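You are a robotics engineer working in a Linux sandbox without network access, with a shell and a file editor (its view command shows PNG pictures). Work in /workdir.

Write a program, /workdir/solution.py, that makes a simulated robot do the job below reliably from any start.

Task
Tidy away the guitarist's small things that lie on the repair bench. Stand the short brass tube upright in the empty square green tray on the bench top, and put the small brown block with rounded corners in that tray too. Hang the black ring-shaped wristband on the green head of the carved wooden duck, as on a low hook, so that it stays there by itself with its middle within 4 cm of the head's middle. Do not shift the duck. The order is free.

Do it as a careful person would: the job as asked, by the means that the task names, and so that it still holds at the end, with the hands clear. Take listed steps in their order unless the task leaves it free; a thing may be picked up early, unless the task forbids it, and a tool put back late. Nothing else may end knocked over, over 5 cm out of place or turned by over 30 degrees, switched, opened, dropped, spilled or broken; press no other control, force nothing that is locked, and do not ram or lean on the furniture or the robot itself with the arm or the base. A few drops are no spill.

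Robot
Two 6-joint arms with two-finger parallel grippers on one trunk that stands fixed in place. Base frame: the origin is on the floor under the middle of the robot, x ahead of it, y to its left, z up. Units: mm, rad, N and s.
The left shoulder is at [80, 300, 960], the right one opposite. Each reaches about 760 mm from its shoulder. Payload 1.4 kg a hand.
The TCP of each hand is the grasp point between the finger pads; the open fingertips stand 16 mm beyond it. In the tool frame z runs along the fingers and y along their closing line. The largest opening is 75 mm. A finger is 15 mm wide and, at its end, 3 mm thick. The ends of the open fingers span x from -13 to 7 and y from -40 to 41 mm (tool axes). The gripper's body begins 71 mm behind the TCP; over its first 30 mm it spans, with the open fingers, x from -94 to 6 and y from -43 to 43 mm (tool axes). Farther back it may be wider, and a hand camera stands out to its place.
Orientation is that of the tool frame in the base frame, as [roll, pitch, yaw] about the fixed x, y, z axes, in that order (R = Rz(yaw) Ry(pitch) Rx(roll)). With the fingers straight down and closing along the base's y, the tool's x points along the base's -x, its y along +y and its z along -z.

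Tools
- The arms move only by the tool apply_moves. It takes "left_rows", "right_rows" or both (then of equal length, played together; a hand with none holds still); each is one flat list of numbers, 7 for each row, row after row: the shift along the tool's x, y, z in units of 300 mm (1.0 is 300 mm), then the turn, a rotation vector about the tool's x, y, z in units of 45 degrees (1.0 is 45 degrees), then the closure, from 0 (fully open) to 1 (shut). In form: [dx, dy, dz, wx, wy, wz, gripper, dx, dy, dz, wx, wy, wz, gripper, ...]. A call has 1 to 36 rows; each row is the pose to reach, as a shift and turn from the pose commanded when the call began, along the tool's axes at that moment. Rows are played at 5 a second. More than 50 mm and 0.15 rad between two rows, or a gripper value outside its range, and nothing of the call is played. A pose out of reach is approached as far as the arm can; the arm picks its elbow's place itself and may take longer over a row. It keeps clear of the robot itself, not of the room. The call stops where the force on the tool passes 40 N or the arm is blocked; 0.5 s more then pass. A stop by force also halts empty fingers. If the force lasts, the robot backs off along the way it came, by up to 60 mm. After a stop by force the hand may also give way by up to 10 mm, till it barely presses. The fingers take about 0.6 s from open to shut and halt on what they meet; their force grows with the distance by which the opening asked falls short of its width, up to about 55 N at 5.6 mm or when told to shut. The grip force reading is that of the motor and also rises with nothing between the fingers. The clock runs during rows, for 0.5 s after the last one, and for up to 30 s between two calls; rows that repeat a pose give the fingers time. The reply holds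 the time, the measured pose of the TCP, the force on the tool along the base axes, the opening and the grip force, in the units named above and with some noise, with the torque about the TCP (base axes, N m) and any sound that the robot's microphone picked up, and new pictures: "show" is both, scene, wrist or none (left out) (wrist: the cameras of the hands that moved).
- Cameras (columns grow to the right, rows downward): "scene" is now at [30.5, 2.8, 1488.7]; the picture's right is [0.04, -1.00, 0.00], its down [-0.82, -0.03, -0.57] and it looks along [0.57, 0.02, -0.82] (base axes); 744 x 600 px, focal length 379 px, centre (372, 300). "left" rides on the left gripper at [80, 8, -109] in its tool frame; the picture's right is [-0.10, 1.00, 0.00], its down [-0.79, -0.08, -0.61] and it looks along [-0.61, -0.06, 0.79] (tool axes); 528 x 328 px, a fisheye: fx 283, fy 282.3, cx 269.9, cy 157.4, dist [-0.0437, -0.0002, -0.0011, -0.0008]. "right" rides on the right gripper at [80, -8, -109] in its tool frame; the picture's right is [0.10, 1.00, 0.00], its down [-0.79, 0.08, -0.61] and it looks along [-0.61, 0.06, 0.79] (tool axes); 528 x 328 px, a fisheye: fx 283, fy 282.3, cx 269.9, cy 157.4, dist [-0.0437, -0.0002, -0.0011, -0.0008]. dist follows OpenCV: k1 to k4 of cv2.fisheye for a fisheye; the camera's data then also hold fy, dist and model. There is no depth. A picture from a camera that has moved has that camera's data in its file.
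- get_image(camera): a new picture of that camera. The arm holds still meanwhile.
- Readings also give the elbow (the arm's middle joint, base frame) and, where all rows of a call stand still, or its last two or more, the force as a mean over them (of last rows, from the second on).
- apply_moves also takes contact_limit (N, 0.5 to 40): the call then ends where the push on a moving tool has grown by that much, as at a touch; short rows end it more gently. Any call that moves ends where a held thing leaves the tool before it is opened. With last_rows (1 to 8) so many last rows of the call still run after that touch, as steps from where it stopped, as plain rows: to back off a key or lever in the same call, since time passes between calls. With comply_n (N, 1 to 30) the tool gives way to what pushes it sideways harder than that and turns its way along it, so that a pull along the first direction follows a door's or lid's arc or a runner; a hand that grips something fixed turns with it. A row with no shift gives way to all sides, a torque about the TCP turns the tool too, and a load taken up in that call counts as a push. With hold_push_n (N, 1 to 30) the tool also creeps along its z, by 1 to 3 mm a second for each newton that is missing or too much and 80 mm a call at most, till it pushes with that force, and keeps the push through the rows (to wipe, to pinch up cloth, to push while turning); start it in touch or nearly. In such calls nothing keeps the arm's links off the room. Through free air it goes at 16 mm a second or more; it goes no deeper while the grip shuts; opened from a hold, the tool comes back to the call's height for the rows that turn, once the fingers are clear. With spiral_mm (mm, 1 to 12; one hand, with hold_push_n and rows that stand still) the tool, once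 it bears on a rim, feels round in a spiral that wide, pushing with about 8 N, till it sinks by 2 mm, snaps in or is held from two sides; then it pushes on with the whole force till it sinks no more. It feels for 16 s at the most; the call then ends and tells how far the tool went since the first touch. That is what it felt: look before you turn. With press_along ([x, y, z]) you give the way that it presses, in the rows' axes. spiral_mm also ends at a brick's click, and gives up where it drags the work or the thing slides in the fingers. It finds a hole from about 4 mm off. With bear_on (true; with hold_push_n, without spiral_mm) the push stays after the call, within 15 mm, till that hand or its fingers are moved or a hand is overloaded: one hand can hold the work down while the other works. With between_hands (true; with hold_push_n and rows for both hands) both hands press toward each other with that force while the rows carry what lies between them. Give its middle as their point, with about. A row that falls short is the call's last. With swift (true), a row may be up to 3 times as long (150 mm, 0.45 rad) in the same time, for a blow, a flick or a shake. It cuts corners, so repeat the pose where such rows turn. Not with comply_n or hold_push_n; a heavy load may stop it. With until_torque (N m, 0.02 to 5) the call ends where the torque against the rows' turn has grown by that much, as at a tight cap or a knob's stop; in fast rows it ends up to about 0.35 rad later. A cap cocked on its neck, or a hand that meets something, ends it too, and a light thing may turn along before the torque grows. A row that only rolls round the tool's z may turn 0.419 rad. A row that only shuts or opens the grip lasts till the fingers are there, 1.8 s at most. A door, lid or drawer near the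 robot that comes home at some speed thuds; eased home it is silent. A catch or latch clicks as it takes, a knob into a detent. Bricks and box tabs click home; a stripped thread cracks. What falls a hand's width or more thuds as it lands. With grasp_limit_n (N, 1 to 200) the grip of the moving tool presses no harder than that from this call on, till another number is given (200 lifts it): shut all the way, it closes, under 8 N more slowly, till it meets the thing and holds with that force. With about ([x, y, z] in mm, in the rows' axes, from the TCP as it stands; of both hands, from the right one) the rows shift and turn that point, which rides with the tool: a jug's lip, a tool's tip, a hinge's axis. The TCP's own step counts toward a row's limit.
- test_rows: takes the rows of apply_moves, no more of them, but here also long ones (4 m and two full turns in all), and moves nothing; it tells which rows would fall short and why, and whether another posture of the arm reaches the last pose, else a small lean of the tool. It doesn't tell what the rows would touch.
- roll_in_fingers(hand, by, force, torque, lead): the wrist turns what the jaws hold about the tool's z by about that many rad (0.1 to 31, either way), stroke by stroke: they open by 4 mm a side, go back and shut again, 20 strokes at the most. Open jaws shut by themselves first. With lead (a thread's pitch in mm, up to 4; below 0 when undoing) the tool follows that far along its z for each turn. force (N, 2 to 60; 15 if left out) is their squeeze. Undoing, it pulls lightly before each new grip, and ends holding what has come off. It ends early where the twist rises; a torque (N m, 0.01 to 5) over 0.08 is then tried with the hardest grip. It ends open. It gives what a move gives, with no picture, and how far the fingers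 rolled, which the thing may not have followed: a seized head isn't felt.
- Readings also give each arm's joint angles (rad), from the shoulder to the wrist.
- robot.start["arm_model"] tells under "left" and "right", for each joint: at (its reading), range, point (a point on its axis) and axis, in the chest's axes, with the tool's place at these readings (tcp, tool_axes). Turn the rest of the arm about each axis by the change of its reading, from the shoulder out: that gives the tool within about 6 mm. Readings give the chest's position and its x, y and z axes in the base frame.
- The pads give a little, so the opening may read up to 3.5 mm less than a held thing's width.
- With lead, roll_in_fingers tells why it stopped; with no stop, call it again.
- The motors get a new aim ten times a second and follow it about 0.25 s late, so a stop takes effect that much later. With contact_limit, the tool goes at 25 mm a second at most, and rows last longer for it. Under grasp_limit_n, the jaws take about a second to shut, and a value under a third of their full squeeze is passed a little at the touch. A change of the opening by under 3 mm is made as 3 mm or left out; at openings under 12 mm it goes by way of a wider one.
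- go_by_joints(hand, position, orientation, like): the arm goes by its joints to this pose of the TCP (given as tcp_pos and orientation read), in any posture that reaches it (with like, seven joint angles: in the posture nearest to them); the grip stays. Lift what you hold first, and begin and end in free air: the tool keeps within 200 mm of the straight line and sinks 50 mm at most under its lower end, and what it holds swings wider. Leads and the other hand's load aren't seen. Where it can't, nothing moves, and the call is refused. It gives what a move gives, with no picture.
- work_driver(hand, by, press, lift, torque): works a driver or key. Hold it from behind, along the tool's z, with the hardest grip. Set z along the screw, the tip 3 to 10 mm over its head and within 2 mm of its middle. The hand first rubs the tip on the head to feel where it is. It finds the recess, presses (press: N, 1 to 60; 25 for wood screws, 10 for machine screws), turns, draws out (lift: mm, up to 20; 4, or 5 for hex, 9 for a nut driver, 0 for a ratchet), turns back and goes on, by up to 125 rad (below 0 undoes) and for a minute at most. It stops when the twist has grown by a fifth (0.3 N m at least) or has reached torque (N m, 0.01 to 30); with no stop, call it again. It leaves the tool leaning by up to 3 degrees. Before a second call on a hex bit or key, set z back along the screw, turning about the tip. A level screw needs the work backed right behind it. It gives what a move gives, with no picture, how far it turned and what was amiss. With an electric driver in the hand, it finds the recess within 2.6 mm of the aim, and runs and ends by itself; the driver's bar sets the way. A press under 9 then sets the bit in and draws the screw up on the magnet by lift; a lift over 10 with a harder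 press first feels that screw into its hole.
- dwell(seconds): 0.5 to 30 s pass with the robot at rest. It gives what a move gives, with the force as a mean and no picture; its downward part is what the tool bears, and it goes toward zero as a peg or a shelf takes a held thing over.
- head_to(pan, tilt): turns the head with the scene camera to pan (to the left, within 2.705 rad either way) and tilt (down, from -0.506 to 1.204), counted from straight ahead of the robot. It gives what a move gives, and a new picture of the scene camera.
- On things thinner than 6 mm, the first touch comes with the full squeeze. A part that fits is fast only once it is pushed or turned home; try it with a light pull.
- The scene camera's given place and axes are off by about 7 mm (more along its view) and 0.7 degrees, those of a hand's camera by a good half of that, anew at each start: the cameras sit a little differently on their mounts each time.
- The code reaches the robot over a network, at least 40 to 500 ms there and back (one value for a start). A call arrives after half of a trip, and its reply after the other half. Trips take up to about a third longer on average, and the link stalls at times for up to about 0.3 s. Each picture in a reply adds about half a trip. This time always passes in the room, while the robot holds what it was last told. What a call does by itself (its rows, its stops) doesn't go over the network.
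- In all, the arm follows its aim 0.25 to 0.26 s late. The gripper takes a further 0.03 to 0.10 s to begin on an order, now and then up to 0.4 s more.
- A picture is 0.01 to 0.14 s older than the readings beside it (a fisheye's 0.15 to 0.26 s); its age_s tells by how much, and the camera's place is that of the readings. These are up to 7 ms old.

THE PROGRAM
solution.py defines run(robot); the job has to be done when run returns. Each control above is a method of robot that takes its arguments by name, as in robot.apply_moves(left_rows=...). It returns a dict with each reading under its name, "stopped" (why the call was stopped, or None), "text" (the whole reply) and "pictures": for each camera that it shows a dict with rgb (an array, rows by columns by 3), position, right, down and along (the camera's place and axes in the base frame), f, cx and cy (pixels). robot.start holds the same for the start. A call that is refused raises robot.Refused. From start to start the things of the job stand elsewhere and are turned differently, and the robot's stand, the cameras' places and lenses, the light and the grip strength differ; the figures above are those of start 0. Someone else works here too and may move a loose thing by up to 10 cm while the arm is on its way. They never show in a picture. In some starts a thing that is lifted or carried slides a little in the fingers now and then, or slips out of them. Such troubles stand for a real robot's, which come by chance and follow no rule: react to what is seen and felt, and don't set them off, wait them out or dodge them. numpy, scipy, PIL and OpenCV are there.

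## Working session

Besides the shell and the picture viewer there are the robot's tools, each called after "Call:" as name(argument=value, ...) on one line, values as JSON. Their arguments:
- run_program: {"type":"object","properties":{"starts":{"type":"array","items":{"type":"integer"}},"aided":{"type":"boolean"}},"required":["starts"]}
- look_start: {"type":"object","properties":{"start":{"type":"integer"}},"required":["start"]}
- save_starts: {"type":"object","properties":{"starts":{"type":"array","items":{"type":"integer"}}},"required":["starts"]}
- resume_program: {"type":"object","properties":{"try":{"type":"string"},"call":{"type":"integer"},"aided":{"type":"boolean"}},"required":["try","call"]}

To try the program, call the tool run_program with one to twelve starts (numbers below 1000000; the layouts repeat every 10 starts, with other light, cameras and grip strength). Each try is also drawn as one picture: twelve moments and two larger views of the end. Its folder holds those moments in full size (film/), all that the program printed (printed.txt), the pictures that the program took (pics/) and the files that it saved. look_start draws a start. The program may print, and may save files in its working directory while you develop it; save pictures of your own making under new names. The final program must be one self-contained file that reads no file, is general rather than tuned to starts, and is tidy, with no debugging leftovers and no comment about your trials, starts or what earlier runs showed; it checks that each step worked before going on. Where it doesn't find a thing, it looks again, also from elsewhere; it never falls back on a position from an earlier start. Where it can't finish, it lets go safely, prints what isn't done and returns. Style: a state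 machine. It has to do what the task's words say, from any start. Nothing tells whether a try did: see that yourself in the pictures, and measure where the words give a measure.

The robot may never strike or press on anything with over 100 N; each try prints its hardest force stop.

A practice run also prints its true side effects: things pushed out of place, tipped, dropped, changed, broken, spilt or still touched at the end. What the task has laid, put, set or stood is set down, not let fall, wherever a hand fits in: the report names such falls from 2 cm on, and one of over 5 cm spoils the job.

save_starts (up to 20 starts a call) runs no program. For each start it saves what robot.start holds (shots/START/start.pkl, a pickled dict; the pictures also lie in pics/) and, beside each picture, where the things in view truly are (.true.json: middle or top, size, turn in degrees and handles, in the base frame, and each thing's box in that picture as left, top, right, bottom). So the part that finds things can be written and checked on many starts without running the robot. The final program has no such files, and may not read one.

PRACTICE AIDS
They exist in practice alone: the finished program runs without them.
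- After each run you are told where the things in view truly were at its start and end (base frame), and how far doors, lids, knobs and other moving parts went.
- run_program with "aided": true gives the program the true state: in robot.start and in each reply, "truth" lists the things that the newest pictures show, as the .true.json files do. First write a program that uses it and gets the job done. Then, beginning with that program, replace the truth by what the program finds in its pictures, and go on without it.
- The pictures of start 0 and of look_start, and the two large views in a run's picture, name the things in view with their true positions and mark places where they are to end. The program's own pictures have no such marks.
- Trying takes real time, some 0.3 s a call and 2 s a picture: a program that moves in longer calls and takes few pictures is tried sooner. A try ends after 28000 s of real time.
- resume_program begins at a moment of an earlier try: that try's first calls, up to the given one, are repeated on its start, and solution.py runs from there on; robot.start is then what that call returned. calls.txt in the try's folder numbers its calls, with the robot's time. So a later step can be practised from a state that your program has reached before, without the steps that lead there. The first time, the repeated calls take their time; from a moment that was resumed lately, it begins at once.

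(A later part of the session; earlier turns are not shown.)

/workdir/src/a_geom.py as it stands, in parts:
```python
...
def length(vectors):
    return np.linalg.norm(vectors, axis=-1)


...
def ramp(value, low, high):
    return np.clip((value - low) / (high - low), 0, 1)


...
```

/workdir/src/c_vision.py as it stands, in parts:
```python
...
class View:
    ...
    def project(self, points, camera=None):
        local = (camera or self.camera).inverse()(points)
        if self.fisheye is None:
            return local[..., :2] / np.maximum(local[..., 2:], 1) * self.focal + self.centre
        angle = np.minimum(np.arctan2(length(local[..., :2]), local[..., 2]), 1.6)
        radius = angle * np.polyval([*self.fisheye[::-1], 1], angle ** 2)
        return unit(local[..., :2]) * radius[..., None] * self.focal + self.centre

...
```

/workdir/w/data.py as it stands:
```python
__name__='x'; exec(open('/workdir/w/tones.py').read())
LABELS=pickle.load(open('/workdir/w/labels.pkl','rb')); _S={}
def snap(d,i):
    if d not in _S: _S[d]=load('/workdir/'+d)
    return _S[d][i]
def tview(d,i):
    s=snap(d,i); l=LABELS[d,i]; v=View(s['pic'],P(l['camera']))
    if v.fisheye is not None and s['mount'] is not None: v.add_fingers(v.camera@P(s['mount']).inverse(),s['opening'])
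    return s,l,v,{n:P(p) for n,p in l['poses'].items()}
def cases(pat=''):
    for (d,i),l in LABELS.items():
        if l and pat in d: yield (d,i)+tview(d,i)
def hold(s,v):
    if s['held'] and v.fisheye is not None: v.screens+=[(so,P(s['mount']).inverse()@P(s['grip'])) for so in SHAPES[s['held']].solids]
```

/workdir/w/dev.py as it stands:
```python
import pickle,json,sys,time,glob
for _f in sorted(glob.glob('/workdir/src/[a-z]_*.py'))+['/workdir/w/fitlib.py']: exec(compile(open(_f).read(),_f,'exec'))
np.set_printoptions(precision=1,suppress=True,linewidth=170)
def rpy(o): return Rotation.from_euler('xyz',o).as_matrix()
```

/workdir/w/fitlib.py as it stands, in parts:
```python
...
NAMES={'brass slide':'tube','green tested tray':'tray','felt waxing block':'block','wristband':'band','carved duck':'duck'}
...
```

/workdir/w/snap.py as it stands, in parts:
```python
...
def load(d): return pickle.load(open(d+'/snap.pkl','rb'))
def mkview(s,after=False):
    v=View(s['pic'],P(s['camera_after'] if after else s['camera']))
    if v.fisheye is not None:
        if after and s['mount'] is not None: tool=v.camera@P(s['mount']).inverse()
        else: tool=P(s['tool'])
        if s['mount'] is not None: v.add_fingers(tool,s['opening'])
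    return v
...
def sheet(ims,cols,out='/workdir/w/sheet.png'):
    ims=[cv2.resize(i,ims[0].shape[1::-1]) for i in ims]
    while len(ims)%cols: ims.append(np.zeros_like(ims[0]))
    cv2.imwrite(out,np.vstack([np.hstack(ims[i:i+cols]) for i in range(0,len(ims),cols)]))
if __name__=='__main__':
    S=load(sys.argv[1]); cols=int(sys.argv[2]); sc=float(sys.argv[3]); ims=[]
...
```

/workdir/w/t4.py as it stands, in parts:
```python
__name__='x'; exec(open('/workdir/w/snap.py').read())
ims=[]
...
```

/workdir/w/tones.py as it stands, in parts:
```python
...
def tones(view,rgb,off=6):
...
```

```bash
cd /workdir && for s in 43 45 47; do echo == $s; grep -v -e watch -e 'look#' -e ' grip ' runs/023_start$s/log.txt | cut -c1-170 | grep -v -e APPROACH -e 'GRASP' -e LIFT -e 'CHOOSE'; done
```

```text
== 43
    0 SURVEY c0
    9     search tray 0.91/1.0 [ 630.7 -181.7  875. ] up[0. 0. 1.]
    9     search duck 0.79/1.0 [522.1 242.5 965.3] up[0. 0. 1.]
    9     search band 0.62/1.0 [589.8  50.9 857. ] up[0. 0. 1.]
    9     search block 0.88/1.0 [ 454.3 -122.2  865. ] up[0. 0. 1.]
    9     search tube 0.75/1.0 [656.7 -76.1 880. ] up[0. 0. 1.]
    9   scene#0 c5  tray:0.90/1.0 duck:0.79/1.0 band:0.63/1.0 block:0.88/1.0 tube:0.75/1.0  2.0s
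    9   plan block right block risk 0.11 open 65 at [ 450.8 -121.5  870.2] lean 44 head -3 4.5s  
   21   overlook right 25 True flaws [-0.8  0.5  0.2  5.1 -0.2  3.4] [ 20.4 -11.8   1.1] mount [  81.5   -6.6 -102.6]
   21   plan block right block risk 0.10 open 65 at [ 451.7 -121.8  871. ] lean 36 head -3 5.2s  
   35     gone block 0.04/1.0
   35   TROUBLE Trouble('the block is not where it was')
   35 RECOVER c13
   37 SURVEY c14
   44     search block 0.59/1.0 [ 502. -167.  865.] up[0. 0. 1.]
   44   scene#6 c17  tray:0.90/1.0 duck:0.76/1.0 band:0.63/1.0 block:0.59/1.0 tube:0.75/1.0  3.0s
   44   plan block right block risk 0.11 open 65 at [ 498.9 -166.7  870.6] lean 40 head -1 2.2s  
   70 CARRY c30
   73 FORCED DROP block [ 549.5 -173.3  955.5]
   82   TROUBLE Trouble('the block slipped out of the fingers')
   82 RECOVER c35
   85 SURVEY c37
   92     search block 0.87/1.0 [ 439.3 -244.6  875. ] up[-1.  0.  0.]
   92   scene#17 c40  tray:0.92/1.0 duck:0.76/1.0 band:0.63/1.0 tube:0.75/1.0 block:0.87/1.0  2.8s
   92   plan block right block risk 0.09 open 65 at [ 438.9 -244.2  875. ] lean 48 head 8 4.0s  
  125 CARRY c58
  143   plan block right tray risk 0.32 open 55 at [ 655.4 -181.3  882.7] lean 48 head -4 1.5s err [ 3.1 -0.6 -0.5]
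  143 RELEASE c70
  149   plan tube right tube risk 0.32 open 39 at [650.3 -75.5 892. ] lean 48 head 6 1.4s  
  172 CARRY c89
  175 FORCED DROP tube [646.8 -77.1 976.5]
  183   TROUBLE Trouble('the tube slipped out of the fingers')
  183 RECOVER c94
  187 SURVEY c96
  194     search tube 0.01/1.0 [643.4  -3.4 880. ] up[0. 0. 1.]
  194   scene#48 c99  tray:0.87/1.0 duck:0.77/1.0 band:0.63/1.0 block:0.79/1.0 LOST tube 0.8s
  196     search tube 0.18/1.0 [670.2  -8.7 862.5] up[-1.  0.  0.]
  196   scene#49 c100  tray:0.85/1.0 duck:0.73/1.0 band:0.65/1.0 block:0.78/1.0 LOST tube 0.8s
  199     search tube 0.06/1.0 [671.   -8.3 862.5] up[-1.  0.  0.]
  199   scene#50 c101  tray:0.86/1.0 duck:0.81/1.0 band:0.67/1.0 block:0.80/1.0 LOST tube 0.8s
  206     search tube 0.00/0.0 
  206   overlook right 25 True flaws [-0.5  0.8 -0.6  5.6 -0.4  3.7] [ 23.5 -15.3  -2.6] mount [  81.5   -6.6 -102.6]
  215     search tube 0.47/1.0 [676.3 -10.8 862.5] up[-1.  0.  0.]
  215   overlook left 25 True flaws [ 0.2  0.  -0.1 -0.4  0.2 -1.2] [ 1.3 -4.6  0.1] mount [  82.3   10.3 -106.7]
  220   plan band left band risk 0.38 open 34 at [573.4  21.7 867.3] lean 48 head -10 2.0s  
  243 CARRY c121
  247 FORCED DROP band [ 559.   117.6 1020.8]
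  249 SOUND c124 heard: thud
  256   TROUBLE Trouble('the band slipped out of the fingers')
  256 RECOVER c126
  260 SURVEY c128
  264     search band 0.69/1.0 [578.6 163.5 857. ] up[0. 0. 1.]
  264     search tube 0.10/1.0 [679.3  -9.  862.5] up[-1.  0.  0.]
  264   scene#63 c130  tray:0.87/1.0 duck:0.77/1.0 block:0.81/1.0 tube:0.37/1.0 band:0.70/1.0  0.9s
  264   plan band left band risk 0.57 open 34 at [572.5 131.  867.3] lean 48 head 0 1.3s  
  290 CARRY c145
  304   plan band left duck risk 0.80 open 13 at [527.2 207.7 969.4] lean 32 head 13 0.7s err [0.  2.3 0.6]
  304 RELEASE c154
  310 SURVEY c158
  316     search tube 0.01/1.0 [630.3 -25.5 880. ] up[0. 0. 1.]
  316   scene#82 c161  tray:0.87/1.0 duck:0.72/0.8 block:0.79/1.0 tube:0.39/1.0 band:0.70/0.6  1.0s
  316 END effort 63 {'block': True, 'tube': False, 'band': True} [('tray', [620.0, -170.0, 875.0], 0), ('duck', [563.0, 250.0, 918.0], 0), ('band', [513.0, 250.0, 952.0],
== 45
    0 SURVEY c0
   11     search tray 0.85/1.0 [ 571.8 -211.5  875. ] up[0. 0. 1.]
   11     search duck 0.73/1.0 [461.4 201.5 965.3] up[0. 0. 1.]
   11     search band 0.52/1.0 [529.6  14.8 857. ] up[0. 0. 1.]
   11     search block 0.80/1.0 [ 429.3 -164.6  865. ] up[0. 0. 1.]
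   11     search tube 0.55/1.0 [459.5   0.5 880. ] up[0. 0. 1.]
   11   scene#0 c5  tray:0.89/1.0 duck:0.72/1.0 band:0.53/0.9 block:0.80/1.0 tube:0.73/1.0  2.6s
   11   plan block right block risk 0.19 open 65 at [ 430.5 -169.3  871.2] lean 32 head 82 4.5s  
   25   overlook right 25 True flaws [ 0.2 -0.4 -0.5  0.5  0.4 -1.6] [1.9 3.8 1.5] mount [  78.7   -4.9 -107. ]
   25   plan block right block risk 0.19 open 65 at [ 430.5 -169.3  871.2] lean 32 head 82 5.2s  
   58 CARRY c21
   63 FORCED DROP block [ 483.8 -190.3  955.7]
   74   TROUBLE Trouble('the block slipped out of the fingers')
   74 RECOVER c26
   79 SURVEY c28
   86     search band 0.53/0.9 [534.4  14.8 857. ] up[0. 0. 1.]
   86     search block 0.77/1.0 [ 484.8 -150.4  865. ] up[0. 0. 1.]
   86   scene#12 c31  tray:0.90/0.9 duck:0.71/1.0 band:0.53/0.9 tube:0.74/1.0 block:0.77/1.0  0.9s
   86   plan block right block risk 0.14 open 75 at [ 482.7 -150.8  871.2] lean 32 head -5 2.0s  
  122 CARRY c47
  141   plan block right tray risk 0.50 open 59 at [ 607.6 -217.2  872.4] lean 31 head 9 1.1s err [-1.9  2.   0.6]
  141 RELEASE c57
  150   plan tube right tube risk 0.19 open 55 at [465.6   2.2 892. ] lean 28 head 37 3.2s  
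  182 CARRY c76
  186 FORCED DROP tube [488.7 -68.  971.6]
  197   TROUBLE Trouble('the tube slipped out of the fingers')
  197 RECOVER c81
  201 SURVEY c83
  208     search band 0.57/1.0 [536.1  15.4 857. ] up[0. 0. 1.]
  208     search tube 0.00/0.0 
  208   scene#41 c86  tray:0.90/1.0 duck:0.72/1.0 band:0.57/1.0 block:0.74/1.0 LOST tube 0.9s
  211     search tube 0.00/0.0 
  211   scene#42 c87  tray:0.92/1.0 duck:0.71/1.0 band:0.65/1.0 block:0.77/1.0 LOST tube 0.6s
  214     search tube 0.00/0.0 
  214   scene#43 c88  tray:0.91/1.0 duck:0.77/1.0 band:0.66/1.0 block:0.80/1.0 LOST tube 0.7s
  222     search tube 0.10/0.8 [359.5   9.6 862.5] up[-1.  0.  0.]
  222   overlook right 25 True flaws [ 1.1  1.1 -1.5 -0.2  0.5 -0.8] [-1.4 -5.3  1.8] mount [  78.7   -4.9 -107. ]
  233     search tube 0.27/0.9 [522.3 -38.2 862.5] up[-1.  0.  0.]
  233   overlook left 25 True flaws [-0.2  0.2  0.1  0.3 -0.6 -0.2] [ 7.9  4.6 -0.1] mount [  79.7   10.6 -104.8]
  243     search tube 0.00/0.0 
  243   overlook right 0 True flaws [ 1.   0.9 -1.4 -0.2  0.5 -0.9] [-0.5 -4.6  1.8] mount [  78.7   -4.9 -107. ]
  253     search tube 0.25/0.9 [517.1 -37.9 862.5] up[-1.  0.  0.]
  253   overlook left 0 True flaws [-0.4  0.1  0.1  0.6 -0.6 -0.5] [ 8.8  1.3 -0.3] mount [  79.7   10.6 -104.8]
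  264     search tube 0.00/0.0 
  264   overlook right 45 True flaws [ 1.   0.8 -1.3 -0.2  0.5 -0.9] [ 0.3 -4.5  1.7] mount [  78.7   -4.9 -107. ]
  277     search tube 0.14/1.0 [520.1 -40.3 862.5] up[-1.  0.  0.]
  277   overlook left 45 True flaws [-0.5  0.1  0.1  0.5 -0.7 -0.5] [ 8.3  1.1 -0.3] mount [  79.7   10.6 -104.8]
  282   plan band left band risk 0.31 open 34 at [524.  -14.1 867.8] lean 44 head -16 2.0s  
  312 CARRY c125
  317 FORCED DROP band [ 507.5   78.8 1034.7]
  320 SOUND c128 heard: thud
  328   TROUBLE Trouble('the band slipped out of the fingers')
  328 RECOVER c130
  332 SURVEY c132
  338     search band 0.66/1.0 [528.9 120.3 857. ] up[0. 0. 1.]
  338     search tube 0.00/0.0 
  338   scene#60 c134  tray:0.90/1.0 duck:0.72/1.0 block:0.73/1.0 band:0.66/1.0 LOST tube 0.9s
  341     search tube 0.00/0.0 
  341   scene#61 c135  tray:0.91/1.0 duck:0.71/1.0 block:0.78/1.0 band:0.64/1.0 LOST tube 0.8s
  344     search tube 0.00/0.0 
  344   scene#62 c136  tray:0.91/1.0 duck:0.81/1.0 block:0.80/1.0 band:0.70/1.0 LOST tube 0.6s
  351     search tube 0.25/0.8 [357.2   3.9 862.5] up[-1.  0.  0.]
  351   overlook right 25 True flaws [ 1.1  0.8 -1.3 -0.2  0.5 -0.8] [ 0.5 -5.   1.7] mount [  78.7   -4.9 -107. ]
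  363     search tube 0.15/1.0 [533.8 -52.4 862.5] up[-1.  0.  0.]
  363   overlook left 25 True flaws [-0.6  0.5  0.   0.5 -1.1 -0.7] [7.6 1.9 1.3] mount [  79.7   10.6 -104.8]
  373     search tube 0.00/0.0 
  373   overlook right 0 True flaws [ 1.1  0.8 -1.3 -0.1  0.5 -0.8] [ 1.1 -4.9  1.6] mount [  78.7   -4.9 -107. ]
  383     search tube 0.37/1.0 [532.5 -49.1 862.5] up[-1.  0.  0.]
  383   overlook left 0 True flaws [-0.7  0.4  0.1  0.5 -1.1 -0.7] [8.5 1.2 1.2] mount [  79.7   10.6 -104.8]
  394     search tube 0.00/0.0 
  394   overlook right 45 True flaws [ 1.1  0.7 -1.2 -0.1  0.5 -0.8] [ 1.9 -5.   1.5] mount [  78.7   -4.9 -107. ]
  406     search tube 0.06/1.0 [532.7 -53.3 862.5] up[-1.  0.  0.]
  406   overlook left 45 True flaws [-0.6  0.4  0.2  0.6 -1.1 -0.7] [9.  1.  1.1] mount [  79.7   10.6 -104.8]
  412   plan band left band risk 0.50 open 34 at [520.3  89.1 867.8] lean 44 head -6 2.2s  
  442 CARRY c172
  460   plan band left duck risk 0.77 open 13 at [471.  169.9 969.8] lean 18 head 1 0.7s err [1.2 0.9 0.7]
  460 RELEASE c181
  465 SURVEY c184
  472     search tube 0.00/0.0 
  472   scene#85 c187  tray:0.90/1.0 duck:0.70/0.8 block:0.76/1.0 band:0.75/0.6 LOST tube 0.7s
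  475     search tube 0.00/0.0 
  475   scene#86 c188  tray:0.91/1.0 duck:0.67/0.8 block:0.78/1.0 band:0.72/0.6 LOST tube 0.6s
  478     search tube 0.00/0.0 
  478   scene#87 c189  tray:0.91/1.0 duck:0.77/0.9 block:0.78/1.0 band:0.70/0.6 LOST tube 0.6s
  485     search tube 0.24/0.8 [360.1  10.5 862.5] up[-1.  0.  0.]
  485   overlook right 25 True flaws [ 1.2  0.6 -1.2 -0.   0.5 -0.7] [ 2.6 -5.4  1.5] mount [  78.7   -4.9 -107. ]
  496     search tube 0.21/1.0 [532.8 -48.4 862.5] up[-1.  0.  0.]
  496   overlook left 25 True flaws [-0.9  0.2  0.3  0.4 -1.4 -0.9] [ 9.8 -0.1  0.2] mount [  79.7   10.6 -104.8]
  507     search tube 0.00/0.0 
  507   overlook right 0 True flaws [ 1.2  0.6 -1.2 -0.   0.5 -0.8] [ 2.5 -4.9  1.5] mount [  78.7   -4.9 -107. ]
  517     search tube 0.35/1.0 [533.6 -47.6 862.5] up[-1.  0.  0.]
  517   overlook left 0 True flaws [-0.9  0.2  0.3  0.5 -1.4 -0.9] [10.1 -0.   0.2] mount [  79.7   10.6 -104.8]
  528     search tube 0.00/0.0 
  528   overlook right 45 True flaws [ 1.1  0.6 -1.1 -0.   0.5 -0.8] [ 2.4 -4.1  1.5] mount [  78.7   -4.9 -107. ]
  541     search tube 0.06/1.0 [535.5 -53.7 862.5] up[-1.  0.  0.]
  541   overlook left 45 True flaws [-0.9  0.2  0.3  0.5 -1.4 -0.9] [10.2  0.3  0.2] mount [  79.7   10.6 -104.8]
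  547 END effort 54 {'block': True, 'tube': False, 'band': True} [('tray', [571.0, -220.0, 875.0], 0), ('duck', [513.0, 200.0, 918.0], 0), ('band', [463.0, 202.0, 953.0],
== 47
    0 SURVEY c0
   10     search tray 0.91/1.0 [ 575.  -219.4  875. ] up[0. 0. 1.]
   10     search duck 0.78/1.0 [465.6 200.4 965.3] up[0. 0. 1.]
   10     search band 0.73/1.0 [532.9  10.8 857. ] up[0. 0. 1.]
   10     search block 0.86/1.0 [ 423.4 -160.   865. ] up[0. 0. 1.]
   10     search tube 0.71/1.0 [456.7 -24.3 880. ] up[0. 0. 1.]
   10   scene#0 c5  tray:0.92/1.0 duck:0.78/1.0 band:0.73/1.0 block:0.87/1.0 tube:0.78/1.0  2.8s
   10   plan block right block risk 0.13 open 65 at [ 421.5 -159.7  871.2] lean 32 head -19 4.6s  
   23   overlook right 25 True flaws [ 0.1 -0.6 -0.5 -1.4  0.4 -1.5] [-3.8  0.   1. ] mount [  78.7   -9.2 -109.4]
   23   plan block right block risk 0.13 open 65 at [ 421.5 -159.7  871.2] lean 32 head -19 4.7s  
   50 CARRY c22
   53 FORCED DROP block [ 480.7 -183.7  954.6]
   55 SOUND c25 heard: thud, thud
   62   TROUBLE Trouble('the block slipped out of the fingers')
   62 RECOVER c27
   65 SURVEY c29
   72     search block 0.54/1.0 [ 775.9 -105.6  875. ] up[-1.  0.  0.]
   72   scene#12 c32  tray:0.92/1.0 duck:0.78/1.0 band:0.72/1.0 tube:0.78/1.0 block:0.54/1.0  3.1s
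   72   plan tube right tube risk 0.09 open 55 at [458.1 -24.5 892. ] lean 52 head 50 3.4s  
  100 CARRY c45
  103 FORCED DROP tube [494.6 -78.4 962.7]
  112   TROUBLE Trouble('the tube slipped out of the fingers')
  112 RECOVER c50
  116 SURVEY c52
  122     search block 0.49/1.0 [ 777. -106.  875.] up[-1.  0.  0.]
  122     search tube 0.00/0.0 
  122   scene#23 c55  tray:0.92/1.0 duck:0.78/1.0 band:0.71/1.0 block:0.51/1.0 LOST tube 4.4s
  128     search block 0.52/1.0 [ 776.4 -105.6  875. ] up[-1.  0.  0.]
  128     search tube 0.00/0.0 
  128   scene#24 c56  tray:0.92/1.0 duck:0.77/1.0 band:0.75/1.0 block:0.57/1.0 LOST tube 4.6s
  134     search block 0.52/1.0 [ 776.3 -106.4  875. ] up[-1.  0.  0.]
  134     search tube 0.00/0.0 
  134   scene#25 c57  tray:0.91/1.0 duck:0.84/1.0 band:0.76/1.0 block:0.56/1.0 LOST tube 4.8s
  144     search tube 0.06/0.8 [360.9  10.2 862.5] up[-1.  0.  0.]
  144   overlook right 25 True flaws [ 1.   0.2 -0.7 -2.   0.7 -0.8] [-2.9 -3.7  1.8] mount [  78.7   -9.2 -109.4]
  155     search tube 0.13/0.6 [550.9 -50.7 862.5] up[-1.  0.  0.]
  155   overlook left 25 True flaws [-0.2  0.9  0.5  5.   2.3 -0.2] [20.4 -4.4  0.5] mount [  81.4    7.3 -111.6]
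  163     search tube 0.06/1.0 [691.8 -51.3 862.5] up[-1.  0.  0.]
  163   overlook right 0 True flaws [ 0.7  0.2 -0.6 -2.1  0.7 -1.1] [-4.6 -0.9  2. ] mount [  78.7   -9.2 -109.4]
  172     search tube 0.27/0.8 [545.4 -45.1 862.5] up[-1.  0.  0.]
  172   overlook left 0 True flaws [0.1 0.6 0.5 5.5 2.3 0.1] [26.4 -2.9 -0.1] mount [  81.4    7.3 -111.6]
  181     search tube 0.00/0.0 
  181   overlook right 45 True flaws [ 0.5  0.3 -0.6 -2.2  0.7 -1.2] [-5.3 -0.1  2. ] mount [  78.7   -9.2 -109.4]
  192     search tube 0.00/0.0 
  192   overlook left 45 True flaws [0.3 0.4 0.6 5.8 2.3 0.4] [29.4 -1.3 -0.4] mount [  81.4    7.3 -111.6]
  197   plan band left band risk 0.26 open 34 at [518.7 -19.2 868.2] lean 40 head -16 2.4s  
  221 CARRY c93
  225 FORCED DROP band [ 504.3   75.1 1038. ]
  227 SOUND c96 heard: thud
  234   TROUBLE Trouble('the band slipped out of the fingers')
  234 RECOVER c98
  237 SURVEY c100
  242     search band 0.75/1.0 [513.8 113.2 857. ] up[0. 0. 1.]
  242     search block 0.60/1.0 [ 775.2 -106.6  875. ] up[-1.  0.  0.]
  242     search tube 0.00/0.0 
  242   scene#42 c102  tray:0.92/1.0 duck:0.78/1.0 block:0.52/1.0 band:0.75/1.0 LOST tube 3.5s
  247     search block 0.53/1.0 [ 776.  -107.1  875. ] up[-1.  0.  0.]
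  247     search tube 0.00/0.0 
  247   scene#43 c103  tray:0.92/1.0 duck:0.75/1.0 block:0.53/1.0 band:0.74/1.0 LOST tube 3.3s
  252     search block 0.47/1.0 [ 776.1 -106.6  875. ] up[-1.  0.  0.]
  252     search tube 0.00/0.0 
  252   scene#44 c104  tray:0.91/1.0 duck:0.81/1.0 block:0.51/1.0 band:0.79/1.0 LOST tube 3.4s
  261     search tube 0.00/0.0 
  261   overlook right 25 True flaws [ 0.6  0.3 -0.6 -2.2  0.7 -1.2] [-5.4 -0.4  2. ] mount [  78.7   -9.2 -109.4]
  271     search tube 0.08/1.0 [541.2 -41.9 862.5] up[-1.  0.  0.]
  271   overlook left 25 True flaws [0.6 1.1 0.3 5.8 2.2 0.5] [30.  -0.4  1.9] mount [  81.4    7.3 -111.6]
  280     search tube 0.00/0.0 
  280   overlook right 0 True flaws [ 0.5  0.3 -0.7 -2.2  0.7 -1.3] [-6.   0.3  2. ] mount [  78.7   -9.2 -109.4]
  288     search tube 0.22/1.0 [544.8 -47.3 862.5] up[-1.  0.  0.]
  288   overlook left 0 True flaws [0.5 1.  0.3 5.9 2.2 0.5] [29.9 -1.6  1.9] mount [  81.4    7.3 -111.6]
  297     search tube 0.00/0.0 
  297   overlook right 45 True flaws [ 0.4  0.4 -0.7 -2.2  0.7 -1.3] [-6.3  0.5  2.1] mount [  78.7   -9.2 -109.4]
  308     search tube 0.00/0.0 
  308   overlook left 45 True flaws [0.5 1.  0.3 5.9 2.1 0.4] [30.  -1.8  1.8] mount [  81.4    7.3 -111.6]
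  313   plan band left band risk 0.49 open 34 at [503.5  81.  867.8] lean 44 head -7 2.9s  
  338 CARRY c140
  354   plan band left duck risk 0.61 open 13 at [474.2 166.9 966.1] lean 20 head 14 0.6s err [ 1.7 -0.1  0.7]
  354 RELEASE c151
  358 SURVEY c154
  364     search block 0.55/1.0 [ 775.6 -108.8  875. ] up[-1.  0.  0.]
  364     search tube 0.00/0.0 
  364   scene#67 c157  tray:0.91/1.0 duck:0.72/0.9 block:0.52/1.0 band:0.71/0.6 LOST tube 2.7s
  368     search block 0.30/0.4 [660.1 213.  875. ] up[-1.  0.  0.]
  368     search tube 0.00/0.0 
  368   scene#68 c158  tray:0.90/1.0 duck:0.68/0.9 block:0.53/1.0 band:0.70/0.6 LOST tube 3.1s
  373     search block 0.52/1.0 [ 777.6 -106.5  875. ] up[-1.  0.  0.]
  373     search tube 0.00/0.0 
  373   scene#69 c159  tray:0.91/1.0 duck:0.75/0.8 block:0.54/1.0 band:0.67/0.6 LOST tube 3.5s
  382     search tube 0.00/0.0 
  382   overlook right 25 True flaws [ 0.5  0.3 -0.7 -2.2  0.7 -1.3] [-5.9  0.   2.1] mount [  78.7   -9.2 -109.4]
  393     search tube 0.11/1.0 [550.8 -50.7 862.5] up[-1.  0.  0.]
  393   overlook left 25 True flaws [0.6 0.9 0.  6.1 2.1 0.5] [30.6 -2.3  1.9] mount [  81.4    7.3 -111.6]
  402     search tube 0.00/0.0 
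  402   overlook right 0 True flaws [ 0.4  0.5 -0.8 -2.2  0.7 -1.3] [-7.1  0.   2.2] mount [  78.7   -9.2 -109.4]
  410     search tube 0.21/1.0 [546.7 -47.9 862.5] up[-1.  0.  0.]
  410   overlook left 0 True flaws [0.6 0.9 0.  6.1 2.1 0.5] [30.9 -2.4  1.8] mount [  81.4    7.3 -111.6]
  420     search tube 0.00/0.0 
  420   overlook right 45 True flaws [ 0.3  0.8 -1.  -2.3  0.7 -1.4] [-8.9  0.1  2.4] mount [  78.7   -9.2 -109.4]
  431     search tube 0.00/0.0 
  431   overlook left 45 True flaws [0.6 0.9 0.1 6.2 2.1 0.5] [31.4 -2.4  1.8] mount [  81.4    7.3 -111.6]
  436 END effort 48 {'block': False, 'tube': False, 'band': True} [('tray', [570.0, -220.0, 875.0], 0), ('duck', [513.0, 200.0, 918.0], 0), ('band', [463.0, 200.0, 953.0]
```

```bash
cd /workdir && cat > w/lt.py <<'EOF'
# crops of a thing when it lies: usage lt.py name colour RUN...
exec(open('/workdir/w/snap.py').read().split("if __name__")[0])
name,colour=sys.argv[1:3]; ims=[]
for d in sys.argv[3:]:
    S=load(d); n=0; seen=set()
    for i,s in enumerate(S):
        t=[t for t in s['truth'] if NAMES.get(t['name'])==name and 'centre' in t]
        if s['kind']=='check' or not t or t[0]['tilt']<60 or s['held']==name: continue
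        v=mkview(s,True); c=v.project(np.array(t[0]['centre'])); dist=length(v.camera.p-t[0]['centre'])
        key=tuple((v.camera.p/60).round())
        if key in seen or not(10<c[0]<v.tones.shape[1]-10 and 10<c[1]<v.tones.shape[0]-10): continue
        seen.add(key); n+=1
        if n>8: break
        w=int(130*v.focal[0]/dist)
        rgb=s['pic']['rgb'][...,::-1] if colour=='-' else np.repeat((v.colours[colour]*255).astype(np.uint8)[...,None],3,2)
        im=cv2.resize(cv2.getRectSubPix(np.ascontiguousarray(rgb),(w,w),tuple(map(float,c))),(196,196),interpolation=cv2.INTER_CUBIC)
        if v.fisheye is not None: im=im[::-1,::-1].copy()
        cv2.putText(im,f'{d[-2:]}#{i}',(4,14),0,0.5,(255,255,255),1); ims.append(im)
sheet(ims,8)
EOF
python3 w/lt.py tube - runs/023_start4{3,5,7,8}; cat w/fitlib.py
```

```text
def draw(view,rgb,items,camera=None,scale=1,others=True):
    camera=camera or view.camera
    im=cv2.resize(np.ascontiguousarray(rgb[...,::-1]),None,fx=scale,fy=scale,interpolation=cv2.INTER_CUBIC)
    for i,(shape,pose) in enumerate(items):
        for col,X,n in view.outline(shape,pose,camera):
            hid=view.hidden(pose(X),camera,items[:i]+items[i+1:])
            for (u,v),h in zip((view.project(pose(X),camera)+.5)*scale-.5,hid):
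                if 0<=u<im.shape[1]-2 and 0<=v<im.shape[0]-2: im[int(round(v)):int(round(v))+(scale>1)+1,int(round(u))]=(255,0,255) if h else (255,255,0)
    return im
NAMES={'brass slide':'tube','green tested tray':'tray','felt waxing block':'block','wristband':'band','carved duck':'duck'}
def truth(things):
    out={}
    for t in things:
        if t['name'] in NAMES and 'centre' in t:
            n=NAMES[t['name']]; P=Pose(t['centre'],yawed(t['yaw']*DEG))
            if n=='duck': P=Pose(P([-49.2,0,HEAD_HEIGHT-68]),P.R)
            out[n]=P
    return out
def tool_of(rep,side): return Pose(rep[side+'_tcp_pos'],rpy(rep[side+'_orientation']))
```

View /workdir/w/sheet.png

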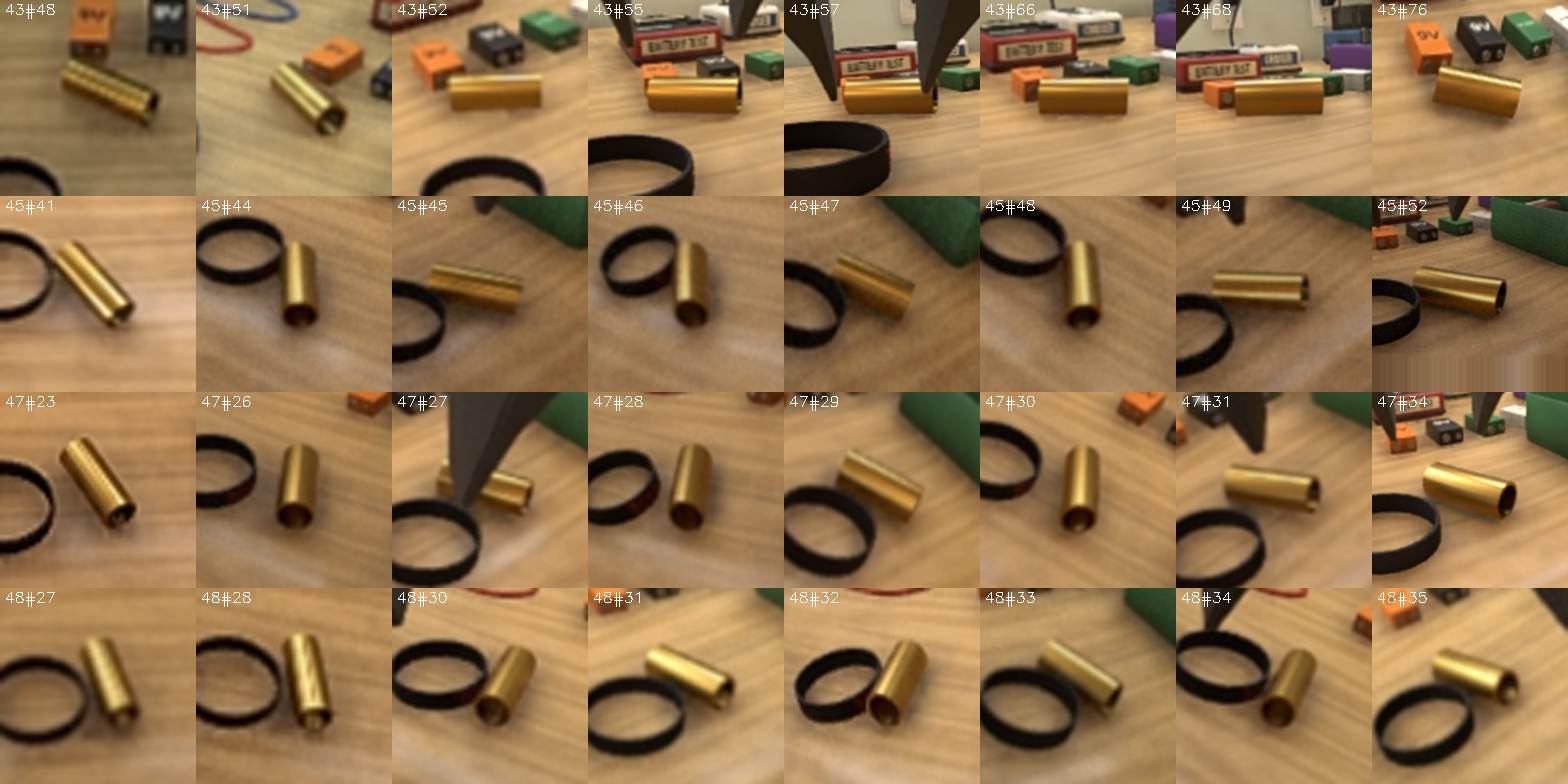

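```bash
cd /workdir && cat > w/lt2.py <<'EOF'
exec(open('/workdir/w/snap.py').read().split("if __name__")[0])
D=[]
for d in ['runs/023_start%d'%i for i in (43,45,47,48)]:
    S=load(d); seen=set()
    for i,s in enumerate(S):
        t=[t for t in s['truth'] if NAMES.get(t['name'])=='tube' and 'centre' in t]
        if s['kind']=='check' or not t or t[0]['tilt']<60 or s['held']=='tube': continue
        v=mkview(s,True); c=v.project(np.array(t[0]['centre']))
        key=tuple((v.camera.p/30).round())+tuple((v.camera.R[:,2]*10).round())
        if key in seen or not(10<c[0]<v.tones.shape[1]-10 and 10<c[1]<v.tones.shape[0]-10): continue
        seen.add(key); D.append((f'{d[-2:]}#{i}',s,t[0]))
pickle.dump(D,open('w/lying.pkl','wb')); print(len(D),D[0][2])
EOF
python3 w/lt2.py; ls -la w/lying.pkl; cat > w/lt3.py <<'EOF'
exec(open('/workdir/w/snap.py').read().split("if __name__")[0])
D=pickle.load(open('w/lying.pkl','rb')); ims=[]
D=[d for d in D if d[0] in '43#48 43#51 43#52 45#41 45#44 45#45 47#23 47#28 47#29 48#27 48#30 48#31 43#76 45#52 48#33 47#34'.split()]
for half in (D[:8],D[8:16]):
  for k in range(4):
    for tag,s,t in half:
        v=mkview(s,True); c=v.project(np.array(t['centre'])); w=int(130*v.focal[0]/length(v.camera.p-t['centre'])); l,wa,y=v.tones.transpose(2,0,1)
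        m=[None,ramp(y,0,.8),ramp(wa,-.4,.4),ramp(y-wa+0.3*l,0,.6)][k]
        rgb=s['pic']['rgb'][...,::-1] if k==0 else cv2.applyColorMap((m*255).astype(np.uint8),cv2.COLORMAP_TURBO)
        im=cv2.resize(cv2.getRectSubPix(np.ascontiguousarray(rgb),(w,w),tuple(map(float,c))),(150,150),interpolation=cv2.INTER_CUBIC)
        if v.fisheye is not None: im=im[::-1,::-1].copy()
        ims.append(im)
sheet(ims,8)
EOF
python3 w/lt3.py
```

```text
72 {'name': 'brass slide', 'centre': [673.0, -4.0, 862.0], 'size': [25.0, 25.0, 60.0], 'yaw': 148.0, 'tilt': 90, 'foot_top_z': [845.0, 878.0]}
-rw-r--r-- 1 agent agent 47796289 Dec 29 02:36 w/lying.pkl
```

View /workdir/w/sheet.png

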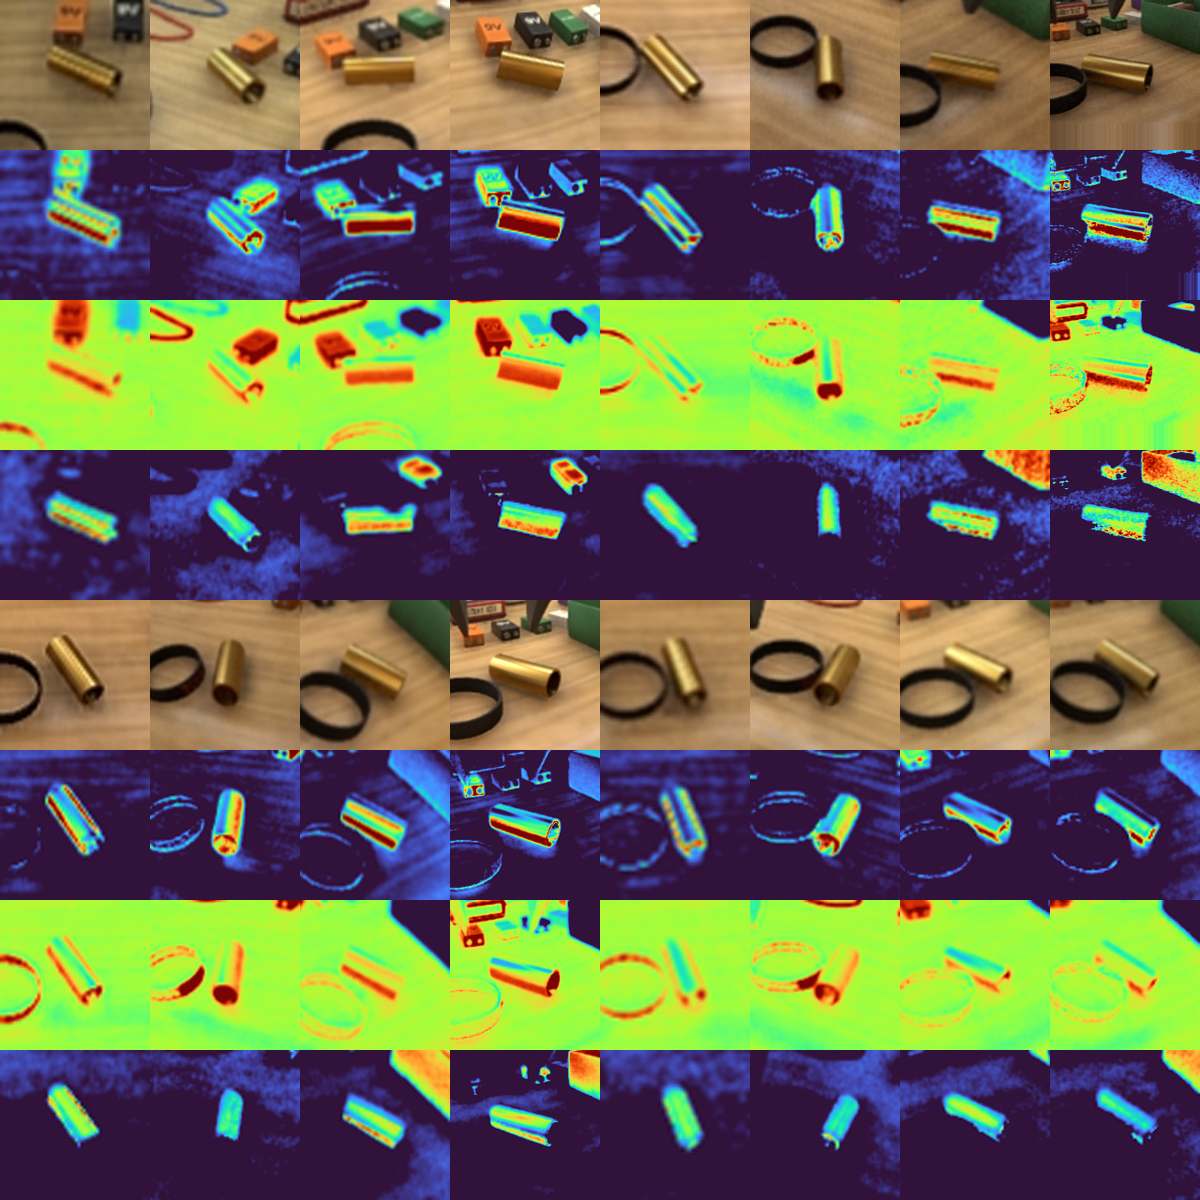

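```bash
cd /workdir && cat w/ev1.py w/ev3.py w/label.py; ls -la w/*.pkl runs/023*/snap.pkl
```

```text
# tracking: quality + error from a perturbed start; quality of wrong places
exec(open('/workdir/w/data.py').read())
from multiprocessing import Pool
def one(key):
    rng=np.random.default_rng(key[1]); s,l,v,T=tview(*key); out=[]
    if v.fisheye is None and s['held']: return out
    if v.fisheye is not None and s['mount'] is None: return out
    hold(s,v); A={n:P(p).shifted(v.camera.p-s['camera_after'][0]) for n,p in s['after'].items() if n=='tray' and n not in T}
    for n,p in T.items():
        oth=[(SHAPES[m],q) for m,q in T.items() if m!=n]+[(SHAPES[m],q) for m,q in A.items()]
        m0=v.trace(SHAPES[n],p,v.camera,oth,2)[1]
        if m0.visible<.3: continue
        tag=n+('_hung' if n=='band' and p.p[2]>900 else '_tray' if n in('tube','block') and 'tray' in T and length(p.p-T['tray'].p)<60 else '')+('/scene' if v.fisheye is None else '/near' if length(p.p-v.camera.p)<270 else '/far')
        st=p.shifted(np.r_[rng.normal(0,3,2),0]).turned(UP*rng.normal(0,.05))
        _,(m,)=v.fit(v.camera,[(SHAPES[n],st,Bench.spread(n,p,10))],others=oth)
        f=[]
        for k in range(2):
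            a=rng.uniform(0,7); st=p.shifted(np.array([np.cos(a),np.sin(a),0])*rng.uniform(15,80))
            _,(w,)=v.fit(v.camera,[(SHAPES[n],st,Bench.spread(n,p,10))],others=oth)
            f.append(w.quality if length(w.pose.p-p.p)>8 and w.visible>.3 else 0)
        out.append((tag,key,m.quality,m.visible,length(m.pose.p-p.p),max(f),length(p.p-v.camera.p)))
    return out
import types; sys.modules['x']=sys.modules['__main__']
with Pool(2) as pool: R=sum(pool.map(one,[k for k,l in LABELS.items() if l and (len(sys.argv)<2 or sys.argv[1] in k[0])]),[])
pickle.dump(R,open('w/ev1.pkl','wb')); np.set_printoptions(precision=2)
for tag in sorted({r[0] for r in R}):
    X=np.array([r[2:] for r in R if r[0]==tag])
    print(f'{tag:18}{len(X):4} q',np.percentile(X[:,0],[0,3,15,50]),'err',np.percentile(X[:,2],[50,90,100]).round(1),'false',np.percentile(X[:,3],[50,90,97,100]))
# search: scene + overlook views; true quality, error, best false quality; band hypothesised on bare duck
exec(open('/workdir/w/data.py').read())
from multiprocessing import Pool
def one(key):
    s,l,v,T=tview(*key); out=[]
    if s['held'] or (v.fisheye is not None and v.camera.p[2]<1070): return out
    T={n:p for n,p in T.items()}
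    if v.fisheye is not None and s['mount'] is None: return out
    if v.fisheye is None and key[1]>0 and key[1]%3: return out
    for n,p in T.items():
        b=Bench(); b.poses={m:q for m,q in T.items() if m!=n}; b.lost={m for m in SHAPES if m not in b.poses}
        vis=v.trace(SHAPES[n],p,v.camera,b.placed(),2)[1].visible
        if unit(v.camera.p-p.p*[1,1,0]-BENCH*UP)[2]<.47: vis=0
        t0=time.process_time(); m=b.search(v,n); t=time.process_time()-t0
        g=b.guesses; b.guesses=lambda v,n:[[x for x in G if length(x.p-p.p)>45] for G in g(v,n)]
        f=b.search(v,n)
        if f.pose is not None and length(f.pose.p-p.p)<30: f.quality=0
        e=99 if m.pose is None else length(m.pose.p-p.p); up=0 if m.pose is None else np.arccos(np.clip(m.pose.R[:,2]@p.R[:,2],-1,1))/DEG
        out.append((n+('_hung' if n=='band' and p.p[2]>900 else '')+('/scene' if v.fisheye is None else '/wrist'),key,vis,m.quality,e,up,f.quality,t,None if f.pose is None else f.pose.p,v.likeness(SHAPES[n],p,b.placed()),0 if f.pose is None else v.likeness(SHAPES[n],f.pose,b.placed())))
    return out
sys.modules['x']=sys.modules['__main__']
with Pool(2) as pool: R=sum(pool.map(one,[k for k,l in LABELS.items() if l and (len(sys.argv)<2 or sys.argv[1] in k[0])],1),[])
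np.set_printoptions(precision=2)
for tag in sorted({r[0] for r in R}):
    X=np.array([r[2:8] for r in R if r[0]==tag]); Y=X[X[:,0]>.4]
    if not len(Y): print(tag,"none visible; false",X[:,4].max()); continue
    print(f'{tag:16}{len(Y):4} q',np.percentile(Y[:,1],[0,10,50]),'err',np.percentile(Y[:,2],[50,90,100]).round(1),'up',Y[:,3].max().round(),'false',np.percentile(X[:,4],[50,90,100]),'like',np.percentile([r[9] for r in R if r[0]==tag and r[2]>.4],[0,10,50]),'f',np.max([r[10] for r in R if r[0]==tag and r[6]>.35]+[0]).round(2))
for r in R:
    if r[6]>.42: print('FALSE',r[0],r[1][0][-10:],r[1][1],f'{r[6]:.2f} {r[10]:.2f}',r[8].round())
    if r[2]>.4 and (r[4]>6 or r[3]<.5 or r[5]>20): print('MISS',r[0],r[1][0][-10:],r[1][1],np.array(r[2:6]))
# true camera + true poses for each logged look -> w/labels.pkl
__name__='x'; exec(open('/workdir/w/snap.py').read())
import os
def label(s):
    T=truth(s['truth']); A={n:P(p) for n,p in s['after'].items()}
    tilt={NAMES[t['name']]:t['tilt'] for t in s['truth'] if t['name'] in NAMES and 'centre' in t}
    v=mkview(s,True); cam=v.camera
    held=s['held'] if v.fisheye is not None else None
    ok=[n for n in T if n in A and n!=s['held'] and length(A[n].p-T[n].p)<30]
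    if not ok: return None
    w=np.array([1/length(T[n].p-cam.p)**3*(v.trace(SHAPES[n],A[n],cam,[],2)[1].visible+.01) for n in ok]); off=sum(wi*(T[n].p-A[n].p) for wi,n in zip(w,ok))/w.sum()*[1,1,0]
    cam=cam.shifted(off); names=[n for n in T if n!=s['held']]; items=[]
    for n in names:
        p=T[n]; sp=np.array([.5,.5,.3,0,0,.01])
        if n=='band' and p.p[2]>900:
            p=Pose(p.p,A[n].R if n in A and A[n].p[2]>900 else turn([0,25*DEG,0])); sp=np.array([1,1,1,.2,.2,0])
        elif n in('tube','block') and p.p[2] in (884,869): p=p.shifted([0,0,-.5])
        items.append((SHAPES[n],p,sp))
    if held: v.screens+=[(so,P(s['mount']).inverse()@P(s['grip'])) for so in SHAPES[held].solids]
    cam,ms=v.fit(cam,items,np.repeat([5,1*DEG],3))
    out=dict(camera=(cam.p,cam.R),poses={n:(m.pose.p,m.pose.R) for n,m in zip(names,ms)},q={n:(m.quality,m.visible) for n,m in zip(names,ms)})
    if held and held in T: out['held_centre']=(cam@P(s['mount']).inverse()).inverse()(T[held].p); out['held_tilt']=tilt[held]; out['held_yaw']=T[held].R
    return out
if 1:
    L=pickle.load(open('w/labels.pkl','rb')) if os.path.exists('w/labels.pkl') and 'redo' not in sys.argv else {}
    for d in sorted(glob.glob('runs/*/snap.pkl')):
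        d=os.path.dirname(d)
        if (d,0) in L: continue
        S=load(d)
        if not S or not S[0]['truth']: continue
        for i,s in enumerate(S[:37] if '011_' in d else S): L[d,i]=label(s)
    pickle.dump(L,open('w/labels.pkl','wb')); print(len(L),sum(l is None for l in L.values()))
-rw-r--r-- 1 agent agent  80233518 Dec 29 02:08 runs/023_start43/snap.pkl
-rw-r--r-- 1 agent agent  85136686 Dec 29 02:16 runs/023_start45/snap.pkl
-rw-r--r-- 1 agent agent  68185973 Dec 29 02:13 runs/023_start47/snap.pkl
-rw-r--r-- 1 agent agent 173213063 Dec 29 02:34 runs/023_start48/snap.pkl
-rw-r--r-- 1 agent agent   1464778 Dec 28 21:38 w/edges.pkl
-rw-r--r-- 1 agent agent    148505 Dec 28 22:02 w/ev1.pkl
-rw-r--r-- 1 agent agent    515420 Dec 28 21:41 w/labels.pkl
-rw-r--r-- 1 agent agent  47796289 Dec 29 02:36 w/lying.pkl
-rw-r--r-- 1 agent agent      1113 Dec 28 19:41 w/mounts.pkl
-rw-r--r-- 1 agent agent     34538 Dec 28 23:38 w/slacks.pkl
-rw-r--r-- 1 agent agent     60030 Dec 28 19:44 w/solved2.pkl
```

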